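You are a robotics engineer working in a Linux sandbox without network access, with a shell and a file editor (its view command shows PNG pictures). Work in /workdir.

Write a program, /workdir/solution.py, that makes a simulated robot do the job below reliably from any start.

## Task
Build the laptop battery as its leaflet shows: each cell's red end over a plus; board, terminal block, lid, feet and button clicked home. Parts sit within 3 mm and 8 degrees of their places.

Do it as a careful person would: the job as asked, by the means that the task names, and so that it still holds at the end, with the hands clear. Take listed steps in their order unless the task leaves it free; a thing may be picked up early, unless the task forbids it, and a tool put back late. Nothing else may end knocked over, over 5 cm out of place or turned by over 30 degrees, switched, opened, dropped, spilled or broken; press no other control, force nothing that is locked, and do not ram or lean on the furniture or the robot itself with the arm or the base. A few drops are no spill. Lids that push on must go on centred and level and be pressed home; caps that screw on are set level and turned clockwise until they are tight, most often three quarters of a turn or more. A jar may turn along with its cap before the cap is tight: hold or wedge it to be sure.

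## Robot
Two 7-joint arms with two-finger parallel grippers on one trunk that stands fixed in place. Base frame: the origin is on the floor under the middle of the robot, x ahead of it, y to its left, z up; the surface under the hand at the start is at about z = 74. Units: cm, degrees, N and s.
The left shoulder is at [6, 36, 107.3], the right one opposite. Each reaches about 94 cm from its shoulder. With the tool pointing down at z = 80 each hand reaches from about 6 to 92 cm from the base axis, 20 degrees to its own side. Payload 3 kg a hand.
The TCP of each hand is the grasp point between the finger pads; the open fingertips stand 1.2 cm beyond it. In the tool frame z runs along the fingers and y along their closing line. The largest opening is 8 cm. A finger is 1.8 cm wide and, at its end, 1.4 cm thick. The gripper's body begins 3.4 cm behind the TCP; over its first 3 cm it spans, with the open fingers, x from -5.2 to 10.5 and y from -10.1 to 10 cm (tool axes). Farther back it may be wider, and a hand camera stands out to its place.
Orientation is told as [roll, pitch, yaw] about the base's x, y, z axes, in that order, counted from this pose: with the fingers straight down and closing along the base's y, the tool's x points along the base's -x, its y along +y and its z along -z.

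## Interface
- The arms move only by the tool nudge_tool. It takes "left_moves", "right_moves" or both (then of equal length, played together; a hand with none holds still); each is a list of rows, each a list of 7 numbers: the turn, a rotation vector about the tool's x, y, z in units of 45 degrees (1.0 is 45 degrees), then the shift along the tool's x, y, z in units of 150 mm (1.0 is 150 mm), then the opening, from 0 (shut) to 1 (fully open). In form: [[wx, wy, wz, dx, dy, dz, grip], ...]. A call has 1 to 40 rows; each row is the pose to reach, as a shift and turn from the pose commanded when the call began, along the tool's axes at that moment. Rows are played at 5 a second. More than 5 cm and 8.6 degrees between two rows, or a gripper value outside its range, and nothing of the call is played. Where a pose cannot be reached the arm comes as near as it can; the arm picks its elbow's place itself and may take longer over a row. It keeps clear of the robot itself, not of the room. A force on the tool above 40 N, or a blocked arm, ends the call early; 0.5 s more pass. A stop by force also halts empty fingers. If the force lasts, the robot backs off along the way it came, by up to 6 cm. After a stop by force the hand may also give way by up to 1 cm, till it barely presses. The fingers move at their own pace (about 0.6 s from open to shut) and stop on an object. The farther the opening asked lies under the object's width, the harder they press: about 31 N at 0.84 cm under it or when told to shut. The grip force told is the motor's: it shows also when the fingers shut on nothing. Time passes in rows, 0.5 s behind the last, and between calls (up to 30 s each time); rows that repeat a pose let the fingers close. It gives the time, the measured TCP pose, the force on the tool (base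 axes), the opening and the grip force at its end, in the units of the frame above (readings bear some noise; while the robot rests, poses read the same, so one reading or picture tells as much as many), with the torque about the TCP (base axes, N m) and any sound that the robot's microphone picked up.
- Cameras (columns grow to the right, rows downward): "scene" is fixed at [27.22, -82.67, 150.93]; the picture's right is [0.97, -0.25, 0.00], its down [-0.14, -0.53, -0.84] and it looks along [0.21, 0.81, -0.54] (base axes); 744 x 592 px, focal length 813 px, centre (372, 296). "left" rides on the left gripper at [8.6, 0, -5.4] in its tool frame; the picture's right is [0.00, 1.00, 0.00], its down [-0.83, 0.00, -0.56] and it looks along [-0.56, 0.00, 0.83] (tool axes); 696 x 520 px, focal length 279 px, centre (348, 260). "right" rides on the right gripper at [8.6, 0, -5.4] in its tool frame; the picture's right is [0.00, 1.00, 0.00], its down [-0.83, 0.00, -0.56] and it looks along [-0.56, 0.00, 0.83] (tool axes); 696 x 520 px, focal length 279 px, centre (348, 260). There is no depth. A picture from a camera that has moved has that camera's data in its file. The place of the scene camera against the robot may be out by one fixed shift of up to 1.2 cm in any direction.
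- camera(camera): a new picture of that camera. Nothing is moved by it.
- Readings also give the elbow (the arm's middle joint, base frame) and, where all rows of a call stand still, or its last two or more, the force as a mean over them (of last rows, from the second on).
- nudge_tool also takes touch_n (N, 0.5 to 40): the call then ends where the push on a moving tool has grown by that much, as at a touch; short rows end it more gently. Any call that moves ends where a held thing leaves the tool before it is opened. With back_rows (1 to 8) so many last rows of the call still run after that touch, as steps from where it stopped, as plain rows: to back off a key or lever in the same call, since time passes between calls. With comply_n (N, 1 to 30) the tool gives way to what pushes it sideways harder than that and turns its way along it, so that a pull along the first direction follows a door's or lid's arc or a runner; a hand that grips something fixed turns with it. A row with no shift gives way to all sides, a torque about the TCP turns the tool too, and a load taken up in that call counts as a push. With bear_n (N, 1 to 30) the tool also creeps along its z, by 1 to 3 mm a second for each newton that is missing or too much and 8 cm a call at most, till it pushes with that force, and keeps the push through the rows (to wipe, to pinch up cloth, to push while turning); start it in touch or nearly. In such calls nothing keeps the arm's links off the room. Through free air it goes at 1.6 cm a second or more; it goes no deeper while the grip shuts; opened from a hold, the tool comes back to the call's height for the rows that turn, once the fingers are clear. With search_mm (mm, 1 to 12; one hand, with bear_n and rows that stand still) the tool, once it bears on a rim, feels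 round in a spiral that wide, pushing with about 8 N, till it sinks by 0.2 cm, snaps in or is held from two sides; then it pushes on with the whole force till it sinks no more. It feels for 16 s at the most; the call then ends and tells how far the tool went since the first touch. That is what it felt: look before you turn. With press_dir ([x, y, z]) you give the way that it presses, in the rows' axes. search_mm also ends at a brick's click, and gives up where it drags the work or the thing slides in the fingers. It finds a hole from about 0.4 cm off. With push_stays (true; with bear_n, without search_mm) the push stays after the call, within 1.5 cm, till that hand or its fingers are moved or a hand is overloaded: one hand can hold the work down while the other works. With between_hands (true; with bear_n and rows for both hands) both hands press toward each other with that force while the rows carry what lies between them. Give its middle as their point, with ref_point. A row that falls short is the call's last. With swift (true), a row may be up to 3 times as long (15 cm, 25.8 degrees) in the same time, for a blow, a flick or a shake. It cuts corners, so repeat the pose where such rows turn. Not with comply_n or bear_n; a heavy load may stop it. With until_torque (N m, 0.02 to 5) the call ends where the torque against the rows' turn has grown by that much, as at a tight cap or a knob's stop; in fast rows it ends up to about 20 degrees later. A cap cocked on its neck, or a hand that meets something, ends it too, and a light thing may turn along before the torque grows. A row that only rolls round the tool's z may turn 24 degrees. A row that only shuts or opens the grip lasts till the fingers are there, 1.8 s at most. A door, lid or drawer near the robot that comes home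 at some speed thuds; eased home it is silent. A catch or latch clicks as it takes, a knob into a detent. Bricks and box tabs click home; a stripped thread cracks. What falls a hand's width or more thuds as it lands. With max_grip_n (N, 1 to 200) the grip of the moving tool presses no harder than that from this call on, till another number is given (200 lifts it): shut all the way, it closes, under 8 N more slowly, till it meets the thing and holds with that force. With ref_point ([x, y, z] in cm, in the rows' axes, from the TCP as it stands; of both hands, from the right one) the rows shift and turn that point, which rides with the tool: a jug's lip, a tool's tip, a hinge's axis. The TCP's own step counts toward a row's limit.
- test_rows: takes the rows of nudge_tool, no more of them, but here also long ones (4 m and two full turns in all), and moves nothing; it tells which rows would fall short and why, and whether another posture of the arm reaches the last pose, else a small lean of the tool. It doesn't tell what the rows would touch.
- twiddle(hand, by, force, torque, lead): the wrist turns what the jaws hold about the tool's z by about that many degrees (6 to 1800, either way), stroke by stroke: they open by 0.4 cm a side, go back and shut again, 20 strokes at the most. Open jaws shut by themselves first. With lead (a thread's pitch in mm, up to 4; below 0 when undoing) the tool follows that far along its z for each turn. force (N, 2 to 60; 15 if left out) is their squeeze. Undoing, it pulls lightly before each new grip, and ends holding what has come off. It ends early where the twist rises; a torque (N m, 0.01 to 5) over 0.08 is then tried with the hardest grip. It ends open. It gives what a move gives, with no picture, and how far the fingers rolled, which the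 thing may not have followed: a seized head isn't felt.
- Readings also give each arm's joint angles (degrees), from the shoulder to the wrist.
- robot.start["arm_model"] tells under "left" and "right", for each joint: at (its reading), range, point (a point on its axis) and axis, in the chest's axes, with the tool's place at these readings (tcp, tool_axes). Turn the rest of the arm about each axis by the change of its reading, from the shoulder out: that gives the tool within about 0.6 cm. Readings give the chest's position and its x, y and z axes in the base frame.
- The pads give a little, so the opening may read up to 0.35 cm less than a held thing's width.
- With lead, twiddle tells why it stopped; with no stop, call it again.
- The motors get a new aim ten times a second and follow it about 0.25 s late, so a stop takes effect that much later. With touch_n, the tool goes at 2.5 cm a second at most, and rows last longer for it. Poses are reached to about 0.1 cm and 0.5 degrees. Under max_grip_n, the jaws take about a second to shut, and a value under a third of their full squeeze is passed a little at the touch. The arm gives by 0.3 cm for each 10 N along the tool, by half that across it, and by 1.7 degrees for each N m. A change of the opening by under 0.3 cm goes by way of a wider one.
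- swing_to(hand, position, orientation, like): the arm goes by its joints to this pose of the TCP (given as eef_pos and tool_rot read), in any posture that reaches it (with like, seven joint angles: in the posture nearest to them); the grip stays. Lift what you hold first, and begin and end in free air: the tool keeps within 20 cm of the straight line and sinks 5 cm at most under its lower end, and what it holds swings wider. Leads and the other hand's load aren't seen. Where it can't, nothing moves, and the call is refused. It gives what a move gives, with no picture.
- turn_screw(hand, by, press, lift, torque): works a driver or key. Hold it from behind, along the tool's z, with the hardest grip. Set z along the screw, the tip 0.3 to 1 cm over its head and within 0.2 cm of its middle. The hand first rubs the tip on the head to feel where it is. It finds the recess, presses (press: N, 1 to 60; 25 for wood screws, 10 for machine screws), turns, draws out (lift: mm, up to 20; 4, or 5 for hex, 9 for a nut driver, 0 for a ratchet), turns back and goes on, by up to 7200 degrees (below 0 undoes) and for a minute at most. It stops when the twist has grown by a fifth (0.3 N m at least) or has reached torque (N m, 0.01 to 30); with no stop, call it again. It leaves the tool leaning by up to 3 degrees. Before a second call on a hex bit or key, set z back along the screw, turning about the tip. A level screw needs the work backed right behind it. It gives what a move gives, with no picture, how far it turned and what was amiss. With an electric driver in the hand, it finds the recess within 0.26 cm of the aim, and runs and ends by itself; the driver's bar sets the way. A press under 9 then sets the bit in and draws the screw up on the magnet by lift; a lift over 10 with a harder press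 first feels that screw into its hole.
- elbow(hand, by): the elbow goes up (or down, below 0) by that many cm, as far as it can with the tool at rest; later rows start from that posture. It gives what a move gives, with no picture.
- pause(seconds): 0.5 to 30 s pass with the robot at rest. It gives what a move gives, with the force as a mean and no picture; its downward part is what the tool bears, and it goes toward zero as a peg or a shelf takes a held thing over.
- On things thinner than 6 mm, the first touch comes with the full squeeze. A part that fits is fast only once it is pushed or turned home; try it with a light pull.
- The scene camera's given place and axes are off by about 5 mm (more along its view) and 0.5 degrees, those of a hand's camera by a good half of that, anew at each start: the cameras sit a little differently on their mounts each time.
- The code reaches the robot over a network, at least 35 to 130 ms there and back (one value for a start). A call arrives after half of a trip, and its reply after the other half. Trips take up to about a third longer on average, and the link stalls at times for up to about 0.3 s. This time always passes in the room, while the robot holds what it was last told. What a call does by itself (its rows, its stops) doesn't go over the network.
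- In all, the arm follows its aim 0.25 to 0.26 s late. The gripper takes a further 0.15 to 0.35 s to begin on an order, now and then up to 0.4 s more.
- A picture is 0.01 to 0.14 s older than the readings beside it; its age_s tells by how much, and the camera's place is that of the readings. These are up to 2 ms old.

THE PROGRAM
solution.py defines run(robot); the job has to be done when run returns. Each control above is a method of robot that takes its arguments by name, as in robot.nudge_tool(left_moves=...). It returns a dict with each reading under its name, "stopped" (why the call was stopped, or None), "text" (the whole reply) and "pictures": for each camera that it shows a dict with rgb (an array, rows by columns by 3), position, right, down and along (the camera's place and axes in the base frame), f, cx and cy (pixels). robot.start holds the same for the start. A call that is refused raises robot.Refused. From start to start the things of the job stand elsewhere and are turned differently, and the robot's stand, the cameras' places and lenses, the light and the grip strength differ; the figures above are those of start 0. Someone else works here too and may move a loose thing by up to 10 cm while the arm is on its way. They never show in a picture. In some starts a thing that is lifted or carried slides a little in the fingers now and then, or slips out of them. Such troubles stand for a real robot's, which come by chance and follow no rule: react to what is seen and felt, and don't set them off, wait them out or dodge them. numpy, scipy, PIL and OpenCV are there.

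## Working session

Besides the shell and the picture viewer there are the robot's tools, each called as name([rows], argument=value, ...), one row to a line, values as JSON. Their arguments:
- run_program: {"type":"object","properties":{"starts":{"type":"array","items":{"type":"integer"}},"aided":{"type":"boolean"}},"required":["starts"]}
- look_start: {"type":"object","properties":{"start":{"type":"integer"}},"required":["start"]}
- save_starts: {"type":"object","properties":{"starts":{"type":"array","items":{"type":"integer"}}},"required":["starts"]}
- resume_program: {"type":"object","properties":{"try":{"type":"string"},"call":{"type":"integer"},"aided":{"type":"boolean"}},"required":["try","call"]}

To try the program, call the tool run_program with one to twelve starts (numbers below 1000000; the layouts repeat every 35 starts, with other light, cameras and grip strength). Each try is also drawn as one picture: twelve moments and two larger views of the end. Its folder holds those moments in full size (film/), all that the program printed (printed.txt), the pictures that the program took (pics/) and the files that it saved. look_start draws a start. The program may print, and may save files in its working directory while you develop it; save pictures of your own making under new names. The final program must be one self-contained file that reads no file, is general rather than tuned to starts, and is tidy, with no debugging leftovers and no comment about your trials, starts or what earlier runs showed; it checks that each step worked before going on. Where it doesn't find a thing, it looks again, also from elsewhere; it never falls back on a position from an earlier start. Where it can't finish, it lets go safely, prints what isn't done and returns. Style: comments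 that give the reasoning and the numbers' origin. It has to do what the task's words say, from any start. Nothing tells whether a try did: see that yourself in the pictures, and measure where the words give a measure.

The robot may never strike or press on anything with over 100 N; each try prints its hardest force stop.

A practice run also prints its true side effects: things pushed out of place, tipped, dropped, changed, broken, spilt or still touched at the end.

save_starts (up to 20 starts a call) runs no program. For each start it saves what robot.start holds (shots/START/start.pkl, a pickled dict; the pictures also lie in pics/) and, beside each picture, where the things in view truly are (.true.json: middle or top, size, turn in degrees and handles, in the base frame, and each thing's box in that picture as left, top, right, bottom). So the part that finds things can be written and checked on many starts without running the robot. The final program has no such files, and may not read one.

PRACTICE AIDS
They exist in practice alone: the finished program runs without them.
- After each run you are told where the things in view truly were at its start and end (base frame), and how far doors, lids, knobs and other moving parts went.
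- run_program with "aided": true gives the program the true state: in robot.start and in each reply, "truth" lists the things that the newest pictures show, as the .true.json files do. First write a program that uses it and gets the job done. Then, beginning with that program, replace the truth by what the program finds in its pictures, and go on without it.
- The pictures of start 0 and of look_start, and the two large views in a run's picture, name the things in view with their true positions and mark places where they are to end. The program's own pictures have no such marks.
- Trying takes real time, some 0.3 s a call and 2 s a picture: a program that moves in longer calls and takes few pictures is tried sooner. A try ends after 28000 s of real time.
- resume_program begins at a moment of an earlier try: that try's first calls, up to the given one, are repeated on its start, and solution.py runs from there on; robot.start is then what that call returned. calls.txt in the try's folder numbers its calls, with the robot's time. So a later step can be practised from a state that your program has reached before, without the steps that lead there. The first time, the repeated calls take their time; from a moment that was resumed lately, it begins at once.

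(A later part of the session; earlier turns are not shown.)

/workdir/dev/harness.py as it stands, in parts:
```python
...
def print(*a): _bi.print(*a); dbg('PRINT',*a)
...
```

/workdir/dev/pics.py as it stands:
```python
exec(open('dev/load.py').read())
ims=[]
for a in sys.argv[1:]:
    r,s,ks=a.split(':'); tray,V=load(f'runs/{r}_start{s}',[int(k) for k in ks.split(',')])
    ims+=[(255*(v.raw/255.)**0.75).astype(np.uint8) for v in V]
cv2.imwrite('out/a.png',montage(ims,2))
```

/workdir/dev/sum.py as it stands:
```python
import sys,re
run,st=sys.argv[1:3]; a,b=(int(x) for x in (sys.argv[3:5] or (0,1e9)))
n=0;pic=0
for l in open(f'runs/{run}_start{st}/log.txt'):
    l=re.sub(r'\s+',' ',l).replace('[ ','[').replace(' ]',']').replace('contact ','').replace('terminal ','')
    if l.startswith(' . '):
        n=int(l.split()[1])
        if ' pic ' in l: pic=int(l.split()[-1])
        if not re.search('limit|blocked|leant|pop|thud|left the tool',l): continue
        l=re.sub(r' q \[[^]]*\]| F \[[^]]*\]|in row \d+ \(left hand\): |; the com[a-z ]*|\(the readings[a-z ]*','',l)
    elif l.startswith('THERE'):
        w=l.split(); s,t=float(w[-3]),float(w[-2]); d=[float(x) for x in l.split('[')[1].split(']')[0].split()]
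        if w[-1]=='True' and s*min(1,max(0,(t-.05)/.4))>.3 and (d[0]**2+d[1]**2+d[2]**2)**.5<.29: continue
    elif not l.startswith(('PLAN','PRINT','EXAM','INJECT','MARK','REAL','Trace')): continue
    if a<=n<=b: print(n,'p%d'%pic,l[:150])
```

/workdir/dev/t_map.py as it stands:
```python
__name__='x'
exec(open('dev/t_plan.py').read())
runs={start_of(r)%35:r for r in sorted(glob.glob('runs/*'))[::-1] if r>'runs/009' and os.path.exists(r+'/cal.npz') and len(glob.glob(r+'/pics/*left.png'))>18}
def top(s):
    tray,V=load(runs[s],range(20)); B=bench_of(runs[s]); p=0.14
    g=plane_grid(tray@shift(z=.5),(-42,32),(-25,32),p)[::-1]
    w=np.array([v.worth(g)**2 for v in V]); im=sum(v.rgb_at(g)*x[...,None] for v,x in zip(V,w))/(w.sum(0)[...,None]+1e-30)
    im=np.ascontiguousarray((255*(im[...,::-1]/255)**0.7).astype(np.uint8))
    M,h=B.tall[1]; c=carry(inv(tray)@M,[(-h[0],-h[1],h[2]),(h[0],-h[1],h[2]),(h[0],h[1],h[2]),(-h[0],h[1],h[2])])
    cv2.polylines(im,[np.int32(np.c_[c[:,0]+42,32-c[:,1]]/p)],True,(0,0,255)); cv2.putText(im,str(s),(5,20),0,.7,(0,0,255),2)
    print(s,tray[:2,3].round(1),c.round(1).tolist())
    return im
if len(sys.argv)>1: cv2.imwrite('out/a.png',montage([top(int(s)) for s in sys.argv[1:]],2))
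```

run_program(starts=[10,20,31,29,14,15,16,23,24,26,27,28], aided=true)

```text
start 10: the program ran to its end; ended at 867 s after 515 calls; force stops 0; side effects: none; picture: runs/018_start10/film.png
truly, at the start (base frame, cm): battery cell middle [58.5, 36.0, 74.9], turned -44.0 degrees; battery cell middle [50.9, 43.7, 74.9], turned -137.0 degrees; battery cell middle [74.7, 31.7, 74.9], turned 86.0 degrees; battery cell middle [72.5, 55.6, 74.9], turned 6.0 degrees; battery cell middle [76.7, 39.2, 74.9], turned 2.0 degrees; battery cell middle [91.5, 49.3, 74.9], turned -177.0 degrees; contact plate middle [50.2, 25.5, 74.9], turned -134.0 degrees; contact plate middle [54.0, 53.0, 74.9], turned 146.0 degrees; contact plate middle [48.6, 31.9, 74.9], turned -174.0 degrees; contact plate middle [58.4, 4.6, 74.9], turned -56.0 degrees; protection board middle [58.8, 13.1, 75.4], turned -86.0 degrees; terminal block middle [74.4, 9.1, 75.2], turned 164.0 degrees; battery lid middle [79.9, 19.5, 74.9], turned -90.0 degrees; battery foot middle [49.2, 7.9, 74.5], turned 135.0 degrees; battery foot middle [62.0, -4.7, 74.5], turned -166.0 degrees; release button middle [49.7, 14.9, 74.6], turned -113.0 degrees
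truly, at the end (base frame, cm): terminal block middle [68.7, 8.1, 76.3], turned 90.0 degrees; battery lid middle [68.7, 20.5, 76.9], turned -90.0 degrees; battery foot middle [68.7, 31.3, 77.8], turned 135.0 degrees; battery foot middle [68.7, 12.1, 77.8], turned 179.0 degrees; release button middle [68.7, 26.7, 77.9], turned -90.0 degrees; cell rest middle [68.2, 45.0, 74.3], turned -90.0 degrees; slotted stand middle [58.2, 21.0, 74.6], turned -86.0 degrees
Looking again, as the hand did not arrive (stopped in row 12 (left hand): the held thing left the tool; the commanded pose is now the measured one).
Looking again, as the cell is not in the fingers.
The battery is built.

start 20: the program ran to its end; ended at 787 s after 488 calls; force stops 0; side effects: none; picture: runs/018_start20/film.png
truly, at the start (base frame, cm): battery cell middle [38.4, 26.4, 74.9], turned 94.0 degrees; battery cell middle [58.3, 49.8, 74.9], turned -116.0 degrees; battery cell middle [61.5, 39.4, 75.3], turned -93.0 degrees; battery cell middle [42.2, 48.3, 74.9], turned 76.0 degrees; battery cell middle [41.9, 38.9, 74.9], turned 26.0 degrees; battery cell middle [71.4, 37.1, 75.3], turned -18.0 degrees; contact plate middle [48.5, 27.8, 75.2], turned 30.0 degrees; contact plate middle [42.3, 30.6, 74.9], turned -8.0 degrees; contact plate middle [59.9, -5.4, 74.9], turned -70.0 degrees; contact plate middle [77.5, 26.8, 74.9], turned 173.0 degrees; protection board middle [46.4, 7.9, 75.4], turned -91.0 degrees; terminal block middle [39.0, 0.3, 75.2], turned 5.0 degrees; battery lid middle [69.2, 12.9, 74.9], turned -94.0 degrees; battery foot middle [54.4, -4.9, 74.5], turned -9.0 degrees; battery foot middle [37.8, 13.0, 74.5], turned 33.0 degrees; release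 button middle [50.9, -10.3, 74.6], turned -162.0 degrees
truly, at the end (base frame, cm): terminal block middle [58.7, 3.1, 76.3], turned 90.0 degrees; battery lid middle [58.7, 15.5, 76.9], turned -90.0 degrees; battery foot middle [58.7, 26.3, 77.8], turned -10.0 degrees; battery foot middle [58.7, 7.1, 77.8], turned 49.0 degrees; release button middle [58.7, 21.7, 77.9], turned -90.0 degrees; cell rest middle [59.2, 37.4, 74.3], turned -93.0 degrees; slotted stand middle [46.5, 16.0, 74.6], turned -91.0 degrees; battery shell middle [58.7, 15.5, 75.4], turned -90.0 degrees
The battery is built.

start 31: the program ran to its end; ended at 832 s after 500 calls; force stops 0; side effects: none; picture: runs/018_start31/film.png
truly, at the start (base frame, cm): battery cell middle [58.2, 50.0, 75.3], turned -90.0 degrees; battery cell middle [84.6, 47.8, 74.9], turned 97.0 degrees; battery cell middle [76.6, 59.1, 74.9], turned 63.0 degrees; battery cell middle [50.6, 54.6, 74.9], turned 112.0 degrees; battery cell middle [60.1, 58.1, 74.9], turned 157.0 degrees; battery cell middle [69.3, 59.6, 74.9], turned -124.0 degrees; contact plate middle [50.0, 47.1, 74.9], turned 155.0 degrees; contact plate middle [87.0, 33.2, 74.9], turned 169.0 degrees; contact plate middle [63.3, 41.6, 74.9], turned -94.0 degrees; contact plate middle [54.8, 21.9, 74.7], turned -175.0 degrees; protection board middle [58.6, 20.0, 75.4], turned -85.0 degrees; terminal block middle [74.5, 32.3, 75.2], turned 170.0 degrees; battery lid middle [79.9, 24.5, 74.9], turned -90.0 degrees; battery foot middle [70.7, -1.0, 74.5], turned 130.0 degrees; battery foot middle [58.8, 1.2, 74.5], turned -139.0 degrees; release button middle [57.3, 8.3, 74.6], turned -88.0 degrees
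truly, at the end (base frame, cm): terminal block middle [68.7, 13.1, 76.3], turned 90.0 degrees; battery lid middle [68.7, 25.5, 76.9], turned -90.0 degrees; battery foot middle [68.7, 36.3, 77.8], turned 129.0 degrees; battery foot middle [68.7, 17.1, 77.8], turned -124.0 degrees; release button middle [68.7, 31.7, 77.9], turned -90.0 degrees; cell rest middle [68.2, 50.0, 74.3], turned -90.0 degrees; slotted stand middle [57.8, 27.9, 74.6], turned -85.0 degrees
The battery is built.

start 29: the program ran to its end; ended at 669 s after 413 calls; force stops 0; side effects: none; picture: runs/018_start29/film.png
truly, at the start (base frame, cm): battery cell middle [44.9, 45.3, 74.9], turned 49.0 degrees; battery cell middle [44.5, 55.0, 74.9], turned -2.0 degrees; battery cell middle [71.5, 53.1, 75.4], turned 63.0 degrees; battery cell middle [61.4, 46.8, 75.3], turned -98.0 degrees; battery cell middle [49.6, 35.6, 74.9], turned -9.0 degrees; battery cell middle [82.8, 51.9, 74.9], turned -48.0 degrees; contact plate middle [51.5, 55.0, 75.2], turned -173.0 degrees; contact plate middle [74.6, 40.4, 74.9], turned 27.0 degrees; contact plate middle [46.3, 7.6, 74.9], turned 118.0 degrees; contact plate middle [44.0, 14.5, 74.9], turned -167.0 degrees; protection board middle [51.7, 13.7, 75.4], turned -93.0 degrees; terminal block middle [57.3, -0.2, 75.2], turned 107.0 degrees; battery lid middle [77.1, 21.3, 74.9], turned 85.0 degrees; battery foot middle [52.7, -0.2, 74.5], turned -140.0 degrees; battery foot middle [56.0, 6.1, 74.5], turned 26.0 degrees; release button middle [66.7, 7.4, 74.6], turned 64.0 degrees
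truly, at the end (base frame, cm): terminal block middle [63.7, 13.1, 76.3], turned 90.0 degrees; battery lid middle [63.7, 25.5, 76.9], turned -90.0 degrees; battery foot middle [63.7, 17.1, 77.8], turned -140.0 degrees; battery foot middle [63.7, 36.3, 77.8], turned 25.0 degrees; release button middle [63.7, 31.7, 77.9], turned 90.0 degrees; cell rest middle [63.3, 49.6, 74.3], turned -87.0 degrees; slotted stand middle [52.1, 21.7, 74.6], turned -93.0 degrees; battery shell middle [63.7, 25.5, 75.4], turned -90.0 degrees
Looking again, as the hand did not arrive (stopped in row 8 (left hand): the held thing left the tool; the commanded pose is now the measured one).
The battery is built.

start 14: the program ran to its end; ended at 709 s after 422 calls; force stops 0; side effects: none; picture: runs/018_start14/film.png
truly, at the start (base frame, cm): battery cell middle [57.8, 37.7, 74.9], turned 165.0 degrees; battery cell middle [74.1, 50.1, 75.2], turned -105.0 degrees; battery cell middle [43.8, 43.3, 74.9], turned 46.0 degrees; battery cell middle [65.2, 39.2, 75.5], turned -112.0 degrees; battery cell middle [51.7, 50.3, 75.2], turned 127.0 degrees; battery cell middle [57.9, 53.8, 74.9], turned -108.0 degrees; contact plate middle [80.6, 43.1, 74.9], turned 85.0 degrees; contact plate middle [63.6, 0.3, 74.9], turned -43.0 degrees; contact plate middle [72.4, 5.2, 74.9], turned 18.0 degrees; contact plate middle [56.2, 1.9, 74.9], turned 17.0 degrees; protection board middle [51.5, 16.2, 75.4], turned -96.0 degrees; terminal block middle [43.4, 15.8, 75.2], turned 110.0 degrees; battery lid middle [76.9, 24.6, 74.9], turned 99.0 degrees; battery foot middle [44.2, 1.5, 74.5], turned 151.0 degrees; battery foot middle [43.9, 7.0, 74.5], turned -52.0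 degrees; release button middle [43.1, 23.2, 74.6], turned -173.0 degrees
truly, at the end (base frame, cm): terminal block middle [63.7, 8.1, 76.3], turned 90.0 degrees; battery lid middle [63.7, 20.5, 76.9], turned -90.0 degrees; battery foot middle [63.7, 12.1, 77.8], turned 166.0 degrees; battery foot middle [63.7, 31.3, 77.8], turned -51.0 degrees; release button middle [63.7, 26.7, 77.9], turned -90.0 degrees; cell rest middle [63.2, 45.0, 74.3], turned -90.0 degrees; slotted stand middle [52.3, 24.2, 74.6], turned -96.0 degrees
The battery is built.

start 15: the program ran to its end; ended at 946 s after 576 calls; force stops 0; side effects: none; picture: runs/018_start15/film.png
truly, at the start (base frame, cm): battery cell middle [71.0, 60.2, 74.9], turned -50.0 degrees; battery cell middle [57.2, 50.0, 75.3], turned 90.0 degrees; battery cell middle [77.4, 45.6, 74.9], turned 85.0 degrees; battery cell middle [62.3, 50.9, 75.4], turned -123.0 degrees; battery cell middle [45.7, 59.7, 74.9], turned -158.0 degrees; battery cell middle [46.4, 41.2, 74.9], turned 87.0 degrees; contact plate middle [44.4, 52.0, 74.9], turned 65.0 degrees; contact plate middle [52.0, 41.4, 74.9], turned 122.0 degrees; contact plate middle [48.3, 7.1, 74.9], turned -152.0 degrees; contact plate middle [44.0, 14.1, 74.9], turned 128.0 degrees; protection board middle [52.7, 15.3, 75.4], turned -86.0 degrees; terminal block middle [51.8, -0.1, 75.2], turned -18.0 degrees; battery lid middle [74.3, 25.7, 74.9], turned -89.0 degrees; battery foot middle [54.4, 9.6, 74.5], turned 103.0 degrees; battery foot middle [63.3, 1.3, 74.5], turned -118.0 degrees; release button middle [56.2, 3.5, 74.6], turned -77.0 degrees
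truly, at the end (base frame, cm): terminal block middle [63.7, 13.0, 76.3], turned -91.0 degrees; battery lid middle [63.8, 25.4, 76.9], turned -90.0 degrees; battery foot middle [63.8, 36.2, 77.8], turned 106.0 degrees; battery foot middle [63.7, 17.0, 77.8], turned -118.0 degrees; release button middle [63.8, 31.6, 77.9], turned -90.0 degrees; cell rest middle [63.2, 50.0, 74.3], turned -90.0 degrees
Looking again, as the hand did not arrive (stopped in row 7 (left hand): the held thing left the tool; the commanded pose is now the measured one).
Looking again, as the cell is no longer where it was.
Looking again, as the hand did not arrive (stopped in row 11 (left hand): the held thing left the tool; the commanded pose is now the measured one).
The battery is built.

start 16: the program ran to its end; ended at 786 s after 470 calls; force stops 0; side effects: none; picture: runs/018_start16/film.png
truly, at the start (base frame, cm): battery cell middle [63.9, 60.6, 74.9], turned 18.0 degrees; battery cell middle [40.0, 51.7, 74.9], turned -159.0 degrees; battery cell middle [40.5, 38.7, 74.9], turned 93.0 degrees; battery cell middle [65.5, 42.6, 74.9], turned 165.0 degrees; battery cell middle [54.3, 44.8, 75.2], turned -114.0 degrees; battery cell middle [43.4, 46.2, 75.2], turned -3.0 degrees; contact plate middle [46.1, 7.3, 74.9], turned -126.0 degrees; contact plate middle [60.5, -0.5, 74.9], turned -121.0 degrees; contact plate middle [41.5, 1.1, 74.9], turned 154.0 degrees; contact plate middle [40.2, 19.2, 74.9], turned 125.0 degrees; protection board middle [47.6, 20.8, 75.4], turned -95.0 degrees; terminal block middle [59.5, 4.5, 75.2], turned 164.0 degrees; battery lid middle [69.8, 27.1, 74.9], turned -92.0 degrees; battery foot middle [70.4, 9.4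, 74.5], turned 85.0 degrees; battery foot middle [80.1, 10.8, 74.5], turned 3.0 degrees; release button middle [46.1, 13.5, 74.6], turned -87.0 degrees
truly, at the end (base frame, cm): terminal block middle [58.8, 13.1, 76.3], turned 89.0 degrees; battery lid middle [58.8, 25.5, 76.9], turned -90.0 degrees; battery foot middle [58.8, 36.3, 77.8], turned 99.0 degrees; battery foot middle [58.7, 17.1, 77.8], turned 3.0 degrees; release button middle [58.8, 31.7, 77.9], turned -90.0 degrees; cell rest middle [57.2, 49.7, 74.3], turned -89.0 degrees; slotted stand middle [48.3, 28.8, 74.6], turned -95.0 degrees; battery shell middle [58.7, 25.5, 75.4], turned -90.0 degrees
Looking again, as the hand did not arrive (stopped in row 14 (left hand): the held thing left the tool; the commanded pose is now the measured one).
The battery is built.

start 23: the program ran to its end; ended at 631 s after 401 calls; force stops 0; side effects: none; picture: runs/018_start23/film.png
truly, at the start (base frame, cm): battery cell middle [49.9, 40.4, 74.9], turned -129.0 degrees; battery cell middle [85.1, 48.9, 74.9], turned 150.0 degrees; battery cell middle [77.9, 31.5, 74.9], turned -13.0 degrees; battery cell middle [79.5, 26.6, 74.9], turned 16.0 degrees; battery cell middle [76.1, 44.9, 75.3], turned 75.0 degrees; battery cell middle [84.4, 39.9, 74.9], turned 63.0 degrees; contact plate middle [49.2, 33.3, 74.9], turned -49.0 degrees; contact plate middle [63.5, 40.1, 75.3], turned 98.0 degrees; contact plate middle [66.3, 49.7, 74.9], turned -75.0 degrees; contact plate middle [74.6, -4.6, 74.9], turned -177.0 degrees; protection board middle [58.9, 9.7, 75.4], turned -83.0 degrees; terminal block middle [51.0, -7.3, 75.2], turned -145.0 degrees; battery lid middle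 [82.5, 8.6, 74.9], turned 90.0 degrees; battery foot middle [58.3, -2.9, 74.5], turned -161.0 degrees; battery foot middle [50.9, 2.1, 74.5], turned 159.0 degrees; release button middle [62.5, -5.8, 74.6], turned -24.0 degrees
truly, at the end (base frame, cm): battery cell middle [70.5, 24.9, 76.0], turned -90.0 degrees; battery cell middle [94.5, 51.3, 74.9], turned -175.0 degrees; battery cell middle [67.1, 24.8, 76.0], turned -90.0 degrees; battery cell middle [70.5, 17.7, 76.0], turned -90.0 degrees; battery cell middle [67.1, 17.7, 76.0], turned -90.0 degrees; battery cell middle [70.3, 10.5, 76.0], turned -90.0 degrees; contact plate middle [68.8, 21.3, 76.0], turned -89.0 degrees; contact plate middle [68.7, 28.5, 76.0], turned 90.0 degrees; contact plate middle [68.7, 6.9, 76.0], turned 90.0 degrees; contact plate middle [68.8, 14.1, 76.0], turned -90.0 degrees; protection board middle [58.9, 9.7, 75.4], turned -83.0 degrees; terminal block middle [51.0, -7.3, 75.2], turned -145.0 degrees; battery lid middle [82.5, 8.6, 74.9], turned 90.0 degrees; battery foot middle [58.3, -2.9, 74.5], turned -161.0 degrees; battery foot middle [50.9, 2.1, 74.5], turned 159.0 degrees; release button middle [62.5, -5.8, 74.6], turned -24.0 degrees
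Looking again, as there is no way to grip a cell.
Looking again, as the cell is no longer where it was.
Looking again, as there is no way to grip a cell.
Looking again, as there is no way to grip a cell.
Looking again, as there is no way to grip a cell.
Looking again, as there is no way to grip a cell.
Looking again, as there is no way to grip a cell.
Looking again, as there is no way to grip a cell.
Looking again, as there is no way to grip a cell.
Looking again, as there is no way to grip a cell.
Not built in: cell, board, terminal block, lid, foot, foot, button.

start 24: the program ran to its end; ended at 700 s after 429 calls; force stops 0; side effects: none; picture: runs/018_start24/film.png
truly, at the start (base frame, cm): battery cell middle [62.1, 47.7, 75.3], turned -93.0 degrees; battery cell middle [54.6, 35.5, 74.9], turned 113.0 degrees; battery cell middle [79.8, 32.5, 74.9], turned -33.0 degrees; battery cell middle [61.8, 36.8, 74.9], turned 90.0 degrees; battery cell middle [78.6, 55.0, 74.9], turned 71.0 degrees; battery cell middle [87.3, 39.0, 74.9], turned -83.0 degrees; contact plate middle [60.1, 1.7, 74.9], turned -13.0 degrees; contact plate middle [47.9, 28.8, 74.9], turned -71.0 degrees; contact plate middle [58.7, -4.2, 74.9], turned 60.0 degrees; contact plate middle [65.8, 1.5, 74.9], turned 93.0 degrees; protection board middle [59.0, 11.2, 75.4], turned -86.0 degrees; terminal block middle [56.3, 2.2, 75.2], turned -36.0 degrees; battery lid middle [82.2, 11.5, 74.9], turned -85.0 degrees; battery foot middle [51.8, 3.7, 74.5], turned 105.0 degrees; battery foot middle [51.0, 24.3, 74.5], turned 41.0 degrees; release button middle [51.6, -4.8, 74.6], turned -158.0 degrees
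truly, at the end (base frame, cm): terminal block middle [68.8, 8.1, 76.3], turned -90.0 degrees; battery lid middle [68.8, 20.5, 76.9], turned -90.0 degrees; battery foot middle [68.7, 12.1, 77.8], turned 121.0 degrees; battery foot middle [68.8, 31.3, 77.8], turned 26.0 degrees; release button middle [68.8, 26.7, 77.9], turned -90.0 degrees; slotted stand middle [58.4, 19.1, 74.6], turned -86.0 degrees; cell rest middle [68.2, 45.0, 74.3], turned -90.0 degrees; battery shell middle [68.8, 20.5, 75.4], turned -90.0 degrees
The battery is built.

start 26: the program ran to its end; ended at 753 s after 433 calls; force stops 0; side effects: none; picture: runs/018_start26/film.png
truly, at the start (base frame, cm): battery cell middle [43.3, 38.8, 75.2], turned 26.0 degrees; battery cell middle [50.6, 50.0, 74.9], turned 145.0 degrees; battery cell middle [56.7, 43.6, 75.2], turned -88.0 degrees; battery cell middle [38.1, 19.9, 74.9], turned 108.0 degrees; battery cell middle [74.1, 36.5, 74.9], turned 64.0 degrees; battery cell middle [66.8, 42.9, 75.3], turned 82.0 degrees; contact plate middle [40.3, 29.9, 74.9], turned -86.0 degrees; contact plate middle [45.4, 2.8, 74.9], turned -62.0 degrees; contact plate middle [47.6, 32.0, 74.9], turned -86.0 degrees; contact plate middle [56.9, -4.6, 74.9], turned -16.0 degrees; protection board middle [46.2, 10.5, 75.4], turned -90.0 degrees; terminal block middle [64.3, -7.9, 75.2], turned 63.0 degrees; battery lid middle [73.2, 14.1, 74.9], turned -92.0 degrees; battery foot middle [52.1, 25.5, 74.5], turned 30.0 degrees; battery foot middle [73.1, -8.8, 74.5], turned 19.0 degrees; release button middle [51.3, -2.2, 74.6], turned -3.0 degrees
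truly, at the end (base frame, cm): terminal block middle [58.7, 3.0, 76.3], turned 90.0 degrees; battery lid middle [58.7, 15.4, 76.9], turned -90.0 degrees; battery foot middle [58.8, 26.2, 77.8], turned 30.0 degrees; battery foot middle [58.7, 7.0, 77.8], turned 34.0 degrees; release button middle [58.7, 21.6, 77.9], turned -90.0 degrees; cell rest middle [56.9, 38.8, 74.3], turned -92.0 degrees; slotted stand middle [46.2, 18.5, 74.6], turned -90.0 degrees; battery shell middle [58.7, 15.4, 75.4], turned -90.0 degrees
The battery is built.

start 27: the program ran to its end; ended at 830 s after 516 calls; force stops 0; side effects: none; picture: runs/018_start27/film.png
truly, at the start (base frame, cm): battery cell middle [84.6, 35.8, 74.9], turned 88.0 degrees; battery cell middle [65.3, 34.1, 74.9], turned 161.0 degrees; battery cell middle [58.9, 49.8, 74.9], turned 117.0 degrees; battery cell middle [72.3, 48.6, 74.9], turned -95.0 degrees; battery cell middle [60.3, 40.5, 75.4], turned 40.0 degrees; battery cell middle [51.9, 32.6, 74.9], turned -26.0 degrees; contact plate middle [48.7, 14.2, 74.9], turned -46.0 degrees; contact plate middle [79.1, 32.7, 74.9], turned 103.0 degrees; contact plate middle [54.8, -3.5, 74.9], turned 128.0 degrees; contact plate middle [48.7, 20.4, 74.9], turned 179.0 degrees; protection board middle [58.1, 8.9, 75.4], turned -89.0 degrees; terminal block middle [57.5, -10.3, 75.2], turned 41.0 degrees; battery lid middle [80.4, 13.3, 74.9], turned -82.0 degrees; battery foot middle [69.6, -5.9, 74.5], turned 126.0 degrees; battery foot middle [76.0, -10.4, 74.5], turned 79.0 degrees; release button middle [51.0, 4.8, 74.6], turned 84.0 degrees
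truly, at the end (base frame, cm): terminal block middle [68.7, 3.1, 76.3], turned 90.0 degrees; battery lid middle [68.7, 15.5, 76.9], turned -90.0 degrees; battery foot middle [68.8, 26.3, 77.8], turned 111.0 degrees; battery foot middle [68.7, 7.1, 77.8], turned 64.0 degrees; release button middle [68.8, 21.7, 77.9], turned 90.0 degrees; cell rest middle [68.2, 40.0, 74.3], turned -90.0 degrees; slotted stand middle [58.0, 16.9, 74.6], turned -89.0 degrees; battery shell middle [68.7, 15.5, 75.4], turned -90.0 degrees
Looking again, as the contact plate does not go in.
Looking again, as the cell is not in the fingers.
The battery is built.

start 28: the program ran to its end; ended at 716 s after 434 calls; force stops 0; side effects: none; picture: runs/018_start28/film.png
truly, at the start (base frame, cm): battery cell middle [83.6, 46.2, 74.9], turned 71.0 degrees; battery cell middle [76.4, 39.5, 74.9], turned 74.0 degrees; battery cell middle [39.7, 33.2, 74.9], turned 143.0 degrees; battery cell middle [51.0, 49.8, 74.9], turned -118.0 degrees; battery cell middle [58.7, 44.4, 75.3], turned -119.0 degrees; battery cell middle [38.1, 27.3, 74.9], turned -176.0 degrees; contact plate middle [51.9, 19.1, 74.9], turned 46.0 degrees; contact plate middle [39.5, 42.4, 74.9], turned 95.0 degrees; contact plate middle [39.2, 8.0, 74.9], turned 163.0 degrees; contact plate middle [56.8, -5.0, 74.9], turned 91.0 degrees; protection board middle [46.2, 10.5, 75.4], turned -90.0 degrees; terminal block middle [46.8, -8.1, 75.2], turned 121.0 degrees; battery lid middle [69.5, 8.6, 74.9], turned -83.0 degrees; battery foot middle [47.7, 0.3, 74.5], turned -111.0 degrees; battery foot middle [37.9, 1.8, 74.5], turned 50.0 degrees; release button middle [38.7, 23.3, 74.6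], turned 105.0 degrees
truly, at the end (base frame, cm): terminal block middle [58.7, 3.0, 76.3], turned 90.0 degrees; battery lid middle [58.7, 15.4, 76.9], turned -90.0 degrees; battery foot middle [58.7, 26.2, 77.8], turned -126.0 degrees; battery foot middle [58.8, 7.0, 77.8], turned 35.0 degrees; release button middle [58.7, 21.6, 77.9], turned 90.0 degrees; cell rest middle [58.2, 40.0, 74.3], turned -90.0 degrees; slotted stand middle [46.2, 18.5, 74.6], turned -90.0 degrees; battery shell middle [58.7, 15.4, 75.4], turned -90.0 degrees
Looking again, as the cell is no longer where it was.
The battery is built.
```

```bash
cd /workdir; python dev/sum.py 018 23 | tail -n +5 | head -24; echo; python dev/sum.py 018 27 | head -32; echo; python dev/sum.py 018 10 | grep -B3 -A3 "not in the"
```

```text
104 p28 PLAN plate True 2.73 [66.4 49.74 76.21 0.07 0.03 -0. 105.27] 5.2 
126 p31 PLAN cell True 0.21 [49.9 40.43 75.76 0.04 -0.03 0. -128.81] 1.8 
149 p34 PLAN cell True 0.43 [77.92 31.55 75.78 -0. -0.01 0. -13.04] 1.8 
166 p37 PLAN cell True 0.59 [79.43 26.55 75.76 0.03 -0.11 0. 15.72] 1.8 
186 p40 PLAN cell True 0.91 [76.18 44.9 76.16 -5.88 1.48 0. 74.35] 1.8 
208 p43 PLAN cell False 0.0 [84.41 39.81 75.57 0.1 -0.05 0. -26.9] 6.5 
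229 p48 EXAMINED cell [80.28 30.03 74.95] 0.0 [80.33 29.96 74.91] [-0. -0. 1.] 0.68 
229 p48 PLAN cell True 0.92 [80.33 29.96 75.75 0.03 -0.01 0. 62.96] 1.8 
252 p51 PRINT Looking again, as there is no way to grip a cell. 
267 p58 EXAMINED cell [85.19 48.88 74.87] 0.71 [85.19 48.89 74.89] [0. -0. 1.] 0.74 
267 p58 PLAN cell False 14.21 [87.04 47.61 76.19 -4. -13.96 0. 109.76] 1.8 
271 p59 THERE cell False 1 0.3 [-0.07 0.04 -0. 0. -0.04 -1.53] 0.04 0.03 False 
271 p59 PRINT Looking again, as the cell is no longer where it was. 
288 p66 EXAMINED cell [95.59 51.36 74.91] 0.63 [94.5 51.29 74.99] [0. 0. 1.] 0.72 
288 p66 PRINT Looking again, as there is no way to grip a cell. 
302 p73 EXAMINED cell [94.51 51.27 74.93] 0.74 [94.5 51.29 74.96] [0. 0. 1.] 0.7 
302 p73 PRINT Looking again, as there is no way to grip a cell. 
316 p80 EXAMINED cell [94.51 51.27 74.93] 0.77 [94.51 51.29 74.92] [0. 0. 1.] 0.7 
316 p80 PRINT Looking again, as there is no way to grip a cell. 
330 p87 EXAMINED cell [94.51 51.28 74.91] 0.78 [94.52 51.3 74.95] [0. 0. 1.] 0.76 
330 p87 PRINT Looking again, as there is no way to grip a cell. 
344 p94 EXAMINED cell [94.52 51.28 74.95] 0.65 [94.51 51.29 74.94] [0. 0. 1.] 0.73 
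344 p94 PRINT Looking again, as there is no way to grip a cell. 
358 p101 EXAMINED cell [94.51 51.29 74.95] 0.76 [94.51 51.29 74.95] [0. 0. 1.] 0.7 

42 p19 PLAN plate True 0.07 [79.11 32.68 76.26 0.03 -0. 0. 12.61] 0.48 
66 p22 PLAN plate True 0.26 [48.71 20.41 76.21 0.02 0.11 -0. -91.76] 0.48 
91 p25 PLAN plate True 0.28 [48.68 14.24 76.16 0.1 0.07 -0. -135.83] 0.48 
112 p28 PLAN plate True 0.25 [54.73 -3.5 76.16 0.03 0.02 -0. -142.32] 0.48 
148 p32 PRINT Looking again, as the plate does not go in. 
162 p36 EXAMINED plate [54.76 -3.31 75.8] 0.0 [54.11 -3.83 74.87] [0. -0. 1.] 0.63 
168 p39 PLAN plate True 0.4 [54.11 -3.83 76.19 0.1 0.07 -0. -142.56] 0.48 
188 p42 PLAN cell True 0.35 [51.85 32.63 75.77 -0. -0.01 0. -26.41] 1.8 
211 p45 PLAN cell True 0.72 [60.28 40.5 76.22 1.21 -1.5 0. 39.85] 1.8 
233 p48 PLAN cell True 1.51 [84.59 35.69 75.74 0.04 -0. 0. 87.86] 1.8 
257 p51 PLAN cell True 3.58 [58.98 49.67 75.86 16.11 8.25 -0. 117.12] 1.8 
284 p54 PLAN cell True 3.61 [72.25 46.83 75.87 24.89 -2.07 0. -94.75] 1.8 
306 p57 PLAN cell False 2.79 [65.32 34.08 75.9 -0. -0.01 0. -108.99] 6.5 
316 p58 PRINT Looking again, as the cell is not in the fingers. 
334 p65 EXAMINED cell [51.58 -3.35 74.85] 0.78 [51.57 -3.32 74.91] [0. -0. 1.] 0.77 
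334 p65 PLAN cell True 0.55 [51.57 -3.32 75.75 0. 0.01 -0. -198.93] 1.8 
353 p68 THERE cell False 1 1.0 [-0.29 0.07 0.22 -0. 0.6 0.07] 0.7 0.8 True 
356 p68 PLAN board True 0.0 [58.18 8.98 76.73 -7.32 -1.37 0. -89.32] 4.4 
388 p72 PLAN block True 0.27 [57.5 -10.32 76.46 0.02 0.07 -0. -138.62] 3.6 
419 p78 PLAN lid True 0.04 [80.4 13.28 75.51 -0.01 -0.19 0. -82.39] 5.8 
443 p81 PLAN foot True 0.04 [69.54 -5.88 75.48 -0.02 0. 0. -90.14] 1.6 
464 p84 PLAN foot True 1.67 [75.86 -10.28 75.63 -12.77 -12.7 0. -45.14] 1.6 
487 p87 PLAN button True 0.03 [50.93 4.86 75.8 0.01 0.02 -0. -96.12] 1.0 
516 p93 PRINT The battery is built. 
516 p93 REAL 933 cpu 19 

273 p56 EXAMINED cell [57.69 8.74 74.9] 0.75 [57.7 8.77 74.9] [-0. -0. 1.] 0.74 
273 p56 PLAN cell True 1.37 [57.7 8.77 75.87 0. -0.01 0. -166.4] 1.8 
293 p59 PLAN cell False 13.45 [88.49 49.01 76.26 4.74 -22.35 0. -25.22] 1.8 
300 p60 PRINT Looking again, as the cell is not in the fingers. 
317 p67 EXAMINED cell [92.34 49.59 74.88] 0.67 [92.33 49.56 74.9] [-0. 0. 1.] 0.7 
317 p67 PLAN cell False 11.88 [89.8 49.85 76.25 1.01 -31.19 0. -27.42] 1.8 
342 p72 EXAMINED cell [54.9 -1.05 74.98] 0.0 [54.91 -0.76 74.92] [-0. -0. 1.] 0.78 
```

```bash
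cd /workdir && export OMP_NUM_THREADS=1; ./lg 018 27 118 140 190 | cut -c5-; python dev/pics.py 018:23:58,60,64,66; cat dev/t_why.py
```

```text
118 t177  [54.79 -3.57 80.17] [0.1 -0.1 -142.6] F [0.0 0.0 -0.3] w 0.37   | plate [-0.   0.   1.2] tilt 1
119 t180  [68.65 6.83 80.04] [0.1 0.1 179.9] F [-0.1 -0.3 -0.4] w 0.37   | plate [-0.1  0.   1.1] tilt 1
 contact plate [-0.02 -0.    1.2 ] [-0.01  0.    0.05  0.05 -0.31 -0.01] 0.36 wide [-0.47 -0.03  0.47  0.05 -6.66  0.04] 0.58
121 t182 T8.0 [68.24 7.06 78.69] [0.0 -6.6 179.8] F [0.8 -0.2 -0.7] w 0.37   | plate [-0.  -0.   1.1] tilt 7
122 t182  [68.22 7.05 78.33] [0.0 -6.6 179.8] F [0.9 -0.3 0.0] w 0.37   | plate [ 0.  -0.   1.1] tilt 7
123 t183  [68.23 7.06 78.44] [0.0 -6.6 179.8] F [-0.1 0.5 0.2] w 0.37   | plate [ 0.  -0.   1.1] tilt 7
124 t184  [68.22 7.05 78.43] [0.0 -6.6 179.8] F [-0.3 -0.7 0.3] w 0.37   | plate [ 0.  -0.   1.1] tilt 7
125 t185  [68.32 7.02 78.33] [-0.1 -7.1 179.8] F [-0.8 0.2 0.2] w 0.37   | plate [0.  0.  1.1] tilt 7
126 t186  [68.33 7.05 78.44] [0.0 -6.6 179.8] F [-0.3 0.4 -0.3] w 0.37   | plate [0.  0.1 1.1] tilt 7
127 t189 T4.0 [68.24 7.01 77.83] [0.0 -6.7 179.8] F [0.0 0.3 -0.5] w 0.37 TOUCH| plate [-0.   0.   1.1] tilt 7
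RED contact plate 0.52 0
128 t206 {'bear_n': 8 'search_mm': 3} [67.92 6.88 77.76] [-0.1 -7.6 -177.8] F [3.0 -2.3 6.4] w 0.37  {'the left tool went since the first touch': [-0.34 -0.12 -0.05]} | plate [ 0.  -0.  
CHED 0.45 0
129 t207  [67.72 6.98 79.4] [-0.6 -7.5 -178.2] F [0.5 0.0 -0.4] w 0.37   | plate [-0.1 -0.   1.1] tilt 9
130 t208  [67.97 6.85 79.89] [0.2 -7.7 -177.9] F [0.8 0.0 0.4] w 0.37   | plate [-0.   0.   1.1] tilt 9
 contact plate [0.53 0.02 0.65] [-0.02  0.    0.08 -0.13  1.03 -0.14] 0.59 wide [-0.17 -0.    0.22 -0.1  -0.54 -0.12] 0.53
132 t210 T8.0 [68.2 7.14 78.36] [0.4 -5.6 179.7] F [0.3 -0.6 -1.0] w 0.37   | plate [0.  0.  1.2] tilt 7
133 t211  [68.17 7.05 78.36] [0.3 -5.6 179.7] F [0.5 0.6 -0.5] w 0.37   | plate [0.  0.  1.2] tilt 7
134 t212  [68.34 7.0 78.36] [-0.1 -5.5 -179.8] F [0.3 0.3 -0.2] w 0.37   | plate [-0.   0.   1.2] tilt 7
135 t212  [68.34 7.01 78.47] [-0.1 -5.5 -179.8] F [-1.5 0.7 0.3] w 0.37   | plate [-0.   0.   1.2] tilt 7
136 t213  [68.18 7.07 78.46] [-0.1 -5.5 179.7] F [0.0 0.3 -0.2] w 0.37   | plate [-0.1  0.1  1.2] tilt 7
137 t214  [68.18 7.08 78.46] [0.4 -5.6 179.7] F [-0.3 -0.5 0.3] w 0.37   | plate [-0.1  0.1  1.2] tilt 7
138 t216 T4.0 [68.21 6.91 77.81] [0.2 -6.1 -179.9] F [0.4 0.7 -0.2] w 0.37 TOUCH| plate [0.  0.  1.1] tilt 7
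RED contact plate 0.51 0
139 t234 {'bear_n': 8 'search_mm': 3} [68.49 6.85 77.71] [0.6 -6.0 -178.9] F [4.3 5.8 6.4] w 0.37  {'the left tool went since the first touch': [0.21 -0.08 -0.06]} | plate [0.  0.  1.1] 
CHED 0.41 0
140 t235  [68.22 6.51 79.33] [0.8 -6.1 179.9] F [-0.2 -0.2 0.2] w 0.37   | plate [ 0.  -0.   1.1] tilt 8
import sys; args=sys.argv[1:]; sys.argv=sys.argv[:1]
exec(open('dev/t_map.py').read())
np.set_printoptions(suppress=True,linewidth=200)
for a in args:
    s,u,v=map(float,a.split(',')); b=builder_of(runs[int(s)]); B,P,arm=b.bench,b.planner,b.arm
    p=min(B.loose,key=lambda p:norm(carry(inv(B.frame),p.place)[:2]-(u,v)))
    order=[x.kind for x in SEATS]
    B.loose=[q for q in B.loose if q is p or order.index(q.kind)>order.index(p.kind)]
    th=B.things([p]); R=[]
    for g in grip_table(p.kind,face_up(p.pose)):
        t=p.pose@g.tool; w=arm.wrist(t); span=72-1.3-norm(arm.shoulder-place_of(w))
        tall=gaps(P.body(t)+finger_boxes(t,g.opening+.4),B.tall); low=gaps(P.body(t),[B.table,p.solid]+th).min()
        fin=max(gaps(finger_boxes(shift(z=l)@t,g.opening+.4)+finger_boxes(shift(z=l)@t,g.opening+.7),th).min() for l in (0,max(0,g.spare)))
        m=[span,arm.bend(w)/10 if span>0 else 9,(148-abs(arm.twist(t)))/10,tall[:,0].min()-.3,tall[:,1].min()-.3,(low-.1)*10,(fin-.02)*10]
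        R.append((min(m),m,tall.argmin(0),arm.coordinates(t)[3:].round(),g))
    R.sort(key=lambda r:-r[0]); print(a,p.kind.name,(p.place-B.frame[2,3]*UP).round(2),'feasible',sum(r[0]>0 for r in R),sum(P.with_room(p,r[4],th) is not None for r in R if r[0]>0),'span bend twist wall leaflet low fingers')
    for r in R[:3]: print('  ',np.round(r[1],1),r[2],r[3],round(r[4].width,1),round(r[4].cost,1))
```

View /workdir/out/a.png

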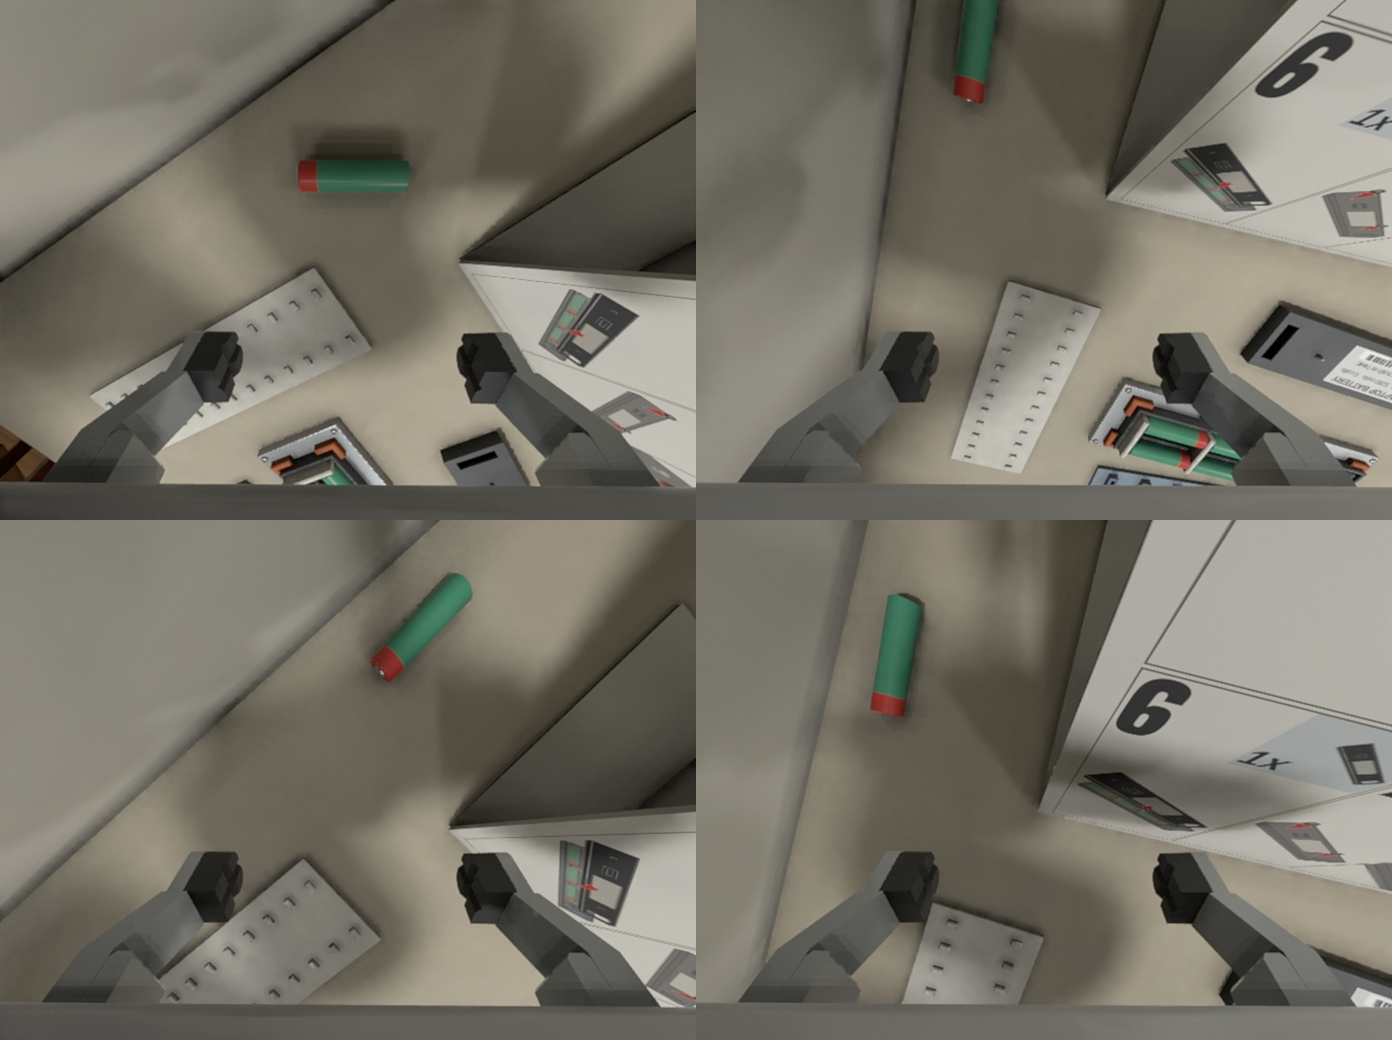

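```bash
cd /workdir && export OMP_NUM_THREADS=1; cat > dev/t_slid.py <<'E'
import glob,re,sys,numpy as np
np.set_printoptions(precision=2,suppress=True)
V=lambda s:np.array(s.split(),float); n=0
for f in sorted(glob.glob('runs/%s_*/log.txt'%sys.argv[1])):
    T=[]
    for l in open(f):
        if ' pic ' in l: T=[]; k=l.split()[-1]
        m=re.match(r'\s+truth (.*?) \[.*tilt (\d+) tool \[(.*?)\] held \[(.*?)\]',l)
        if m: T.append((np.linalg.norm(V(m[3])-V(m[4])),V(m[3]),V(m[4]),m[2]))
        m=re.match(r'HELD (.*?) \[(.*?)\] \[(.*?)\] ([\d.]+) wide \[(.*?)\] ([\d.]+)',l)
        if m and T:
            n+=1; d,t,h,tilt=min(T,key=lambda x:x[0]); e=V(m[2])-t
            if m[1]=='lid': e[2]-=.25; d=np.linalg.norm(h-t-[0,0,.25])
            if d>.25 or float(m[6])>float(m[4])+.1 or np.linalg.norm(e)>.2: print(f[5:-8].replace('_start',':'),k,m[1][-5:],'true-prior',t-h,'tilt',tilt,'tight err',e,m[4],'wide',V(m[5])[[0,1,2]],round(np.linalg.norm(V(m[5])[3:])),m[6])
print(n)
E
python dev/t_slid.py 018 | sed 's/  */ /g'
```

```text
018:10 27 plate true-prior [ 0.01 -0.07 0.03] tilt 2 tight err [ 0.02 0.04 -0.07] 0.56 wide [-0.53 0.03 0.61] 2 0.68
018:10 30 plate true-prior [-0.18 -0.01 0.05] tilt 4 tight err [ 0.29 -0.03 -0.15] 0.72 wide [-0.03 0.01 0.04] 2 0.71
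018:10 33 cell true-prior [-0.03 -0.02 0.07] tilt 0 tight err [ 0.15 0. -0.18] 0.67 wide [-0.13 0.02 0.13] 1 0.68
018:10 36 cell true-prior [-0.02 -0.05 0.09] tilt 0 tight err [ 0.14 0.04 -0.16] 0.67 wide [-0.12 0.01 0.09] 1 0.66
018:10 86 lid true-prior [0.11 5.86 3.26] tilt 0 tight err [-0.1 -5.88 -3.49] 0.74 wide [-0.05 0.02 0.02] 0 0.66
018:14 30 plate true-prior [ 0. 0.03 -0.11] tilt 0 tight err [ 0.01 -0.06 0.04] 0.56 wide [-0.26 0.04 0.34] 3 0.67
018:14 36 cell true-prior [-0.11 -0.01 0.08] tilt 1 tight err [ 0.19 -0.02 -0.13] 0.67 wide [-0.08 0.03 0.06] 0 0.68
018:14 45 cell true-prior [-0.09 0. -0.01] tilt 1 tight err [ 0.18 -0.05 -0.08] 0.76 wide [-0.08 0.04 0.08] 2 0.77
018:14 65 lid true-prior [-1.48 -1.76 3.64] tilt 45 tight err [ 1.45 1.75 -3.91] 0.8 wide [0.04 0.02 0.01] 0 0.8
018:15 21 plate true-prior [-0.02 0.03 -0.11] tilt 1 tight err [ 0.03 -0.01 0.06] 0.59 wide [-0.27 -0.01 0.33] 3 0.72
018:15 38 plate true-prior [ 0.03 -0.03 -0.11] tilt 1 tight err [-0.01 0.05 0.07] 0.49 wide [-0.29 -0.01 0.32] 3 0.61
018:15 126 lid true-prior [6.07 0.15 2.11] tilt 0 tight err [-6.1 -0.15 -2.34] 0.77 wide [ 0.02 -0.02 -0.04] 0 0.77
018:16 21 plate true-prior [-0.11 0.03 -0.02] tilt 0 tight err [ 0.11 -0.02 -0.02] 0.55 wide [-0.19 -0. 0.25] 3 0.73
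018:16 24 plate true-prior [ 0.01 0.01 -0.04] tilt 1 tight err [0.02 0. 0.02] 0.55 wide [-0.49 -0. 0.3 ] 2 0.72
018:16 30 plate true-prior [-0.08 0. -0.03] tilt 0 tight err [ 0.09 0. -0.02] 0.49 wide [-0.16 -0. 0.25] 3 0.66
018:16 33 cell true-prior [-0.15 -0.02 -0.01] tilt 2 tight err [ 0.2 0.02 -0.1 ] 0.67 wide [-0.05 -0. 0.13] 1 0.67
018:16 36 cell true-prior [-0.08 0.06 -0.03] tilt 1 tight err [ 0.07 -0.06 -0.01] 0.57 wide [-0.11 -0. 0.16] 1 0.69
018:16 78 lid true-prior [-0.04 5.78 3.19] tilt 0 tight err [ 0.05 -5.79 -3.47] 0.72 wide [-0.04 -0. 0.01] 0 0.72
018:20 24 plate true-prior [ 0.1 0.04 -0.2 ] tilt 1 tight err [-0.08 -0.04 0.12] 0.56 wide [-0.7 0. 0.53] 2 0.75
018:20 27 plate true-prior [ 0.03 -0.03 -0.1 ] tilt 1 tight err [-0.02 0.03 0.05] 0.52 wide [-0.46 0. 0.36] 2 0.64
018:20 33 cell true-prior [-0.07 -0. -0.03] tilt 25 tight err [ 0.2 -0.01 -0.07] 0.63 wide [-0.13 0.01 0.11] 1 0.64
018:20 34 cell true-prior [-0.13 -0.05 0. ] tilt 29 tight err [0.15 0.05 0.15] 0.37 wide [-0.15 -0. 0.08] 14 0.61
018:23 21 plate true-prior [-0.03 -0.01 0.03] tilt 1 tight err [ 0.09 0. -0.02] 0.48 wide [-0.21 0.01 0.23] 3 0.63
018:23 24 plate true-prior [-0.07 0.04 -0.06] tilt 1 tight err [ 0.06 -0.06 0.02] 0.48 wide [-0.29 0.01 0.42] 5 0.62
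018:23 42 cell true-prior [-0.08 0.05 0.03] tilt 24 tight err [ 0.06 -0.07 -0.05] 0.55 wide [-0.09 0.01 0.15] 1 0.67
018:24 27 plate true-prior [-0.09 0.03 0.11] tilt 0 tight err [ 0.1 -0.02 -0.08] 0.53 wide [-0.19 -0.02 0.21] 3 0.64
018:24 33 cell true-prior [-0.05 0.04 0. ] tilt 68 tight err [ 0.18 -0.04 -0.11] 0.63 wide [-0.16 -0. 0.13] 1 0.65
018:24 36 cell true-prior [-0.13 0.01 0.09] tilt 1 tight err [ 0.21 0. -0.17] 0.7 wide [-0.09 -0.01 0.1 ] 1 0.7
018:26 27 plate true-prior [ 0.08 0.02 -0.08] tilt 1 tight err [-0.07 -0.03 0.03] 0.56 wide [-0.3 0.01 0.43] 4 0.67
018:26 39 cell true-prior [-0.01 0.04 -0.06] tilt 1 tight err [-0.01 -0.04 0.03] 0.57 wide [-0.09 0.01 0.15] 2 0.67
018:26 75 lid true-prior [0.03 5.77 3.2 ] tilt 0 tight err [ 0. -5.78 -3.48] 0.59 wide [-0.05 -0. 0.08] 0 0.56
018:26 84 utton true-prior [ 0.03 -0.02 -0.12] tilt 0 tight err [-0.02 0.02 0.15] 0.38 wide [-0.1 0.01 0.2 ] 3 0.59
018:27 30 plate true-prior [-0.01 0.03 -0.1 ] tilt 1 tight err [ 0.03 -0.03 0.06] 0.36 wide [-0.47 -0.03 0.47] 7 0.58
018:27 31 plate true-prior [-0.54 0.01 0.38] tilt 9 tight err [ 0.55 -0.02 -0.45] 0.59 wide [-0.17 -0. 0.22] 1 0.53
018:27 32 plate true-prior [-0.57 -0.01 0.48] tilt 8 tight err [ 0.62 0.01 -0.53] 0.55 wide [-0.17 -0. 0.15] 0 0.52
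018:27 41 plate true-prior [ 0.02 -0.02 -0.16] tilt 1 tight err [-0.06 0.04 0.15] 0.48 wide [-0.43 -0.01 0.5 ] 5 0.66
018:27 50 cell true-prior [-0.04 0.04 -0.02] tilt 1 tight err [ 0.08 -0.05 0.04] 0.53 wide [-0.15 0.01 0.09] 1 0.64
018:28 21 plate true-prior [-0.02 -0.02 -0.03] tilt 0 tight err [ 0.03 0.03 -0.05] 0.49 wide [-0.4 -0.01 0.46] 7 0.68
018:28 33 cell true-prior [0.02 0.03 0.02] tilt 38 tight err [ 0.13 -0.03 -0.19] 0.67 wide [-0.16 0. 0.19] 2 0.68
018:28 78 lid true-prior [ 2.42 -1.52 3.16] tilt 1 tight err [-2.47 1.52 -3.38] 0.82 wide [ 0.05 -0.01 -0.04] 0 0.83
018:29 44 cell true-prior [-0.12 -0.01 0.04] tilt 1 tight err [ 0.18 -0.02 -0.1 ] 0.69 wide [-0.08 0.03 0.08] 1 0.69
018:29 68 lid true-prior [ 0.05 -5.85 3.12] tilt 0 tight err [-0.01 5.84 -3.41] 0.75 wide [-0.04 0.01 0.02] 0 0.75
018:31 24 plate true-prior [-0.1 -0.05 0.06] tilt 0 tight err [ 0.18 0.04 -0.08] 0.56 wide [-0.16 0.02 0.2 ] 2 0.59
018:31 43 cell true-prior [-0.09 0.03 0.03] tilt 1 tight err [ 0.19 -0.05 -0.14] 0.64 wide [-0.11 0.02 0.13] 0 0.67
018:31 46 cell true-prior [-0.01 0.02 0.12] tilt 2 tight err [ 0.1 -0.04 -0.2 ] 0.68 wide [-0.1 0.02 0.09] 1 0.68
018:31 68 cell true-prior [-0.05 0.06 0.06] tilt 1 tight err [ 0.1 -0.08 -0.16] 0.74 wide [-0.05 0.02 0.08] 1 0.73
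190
```

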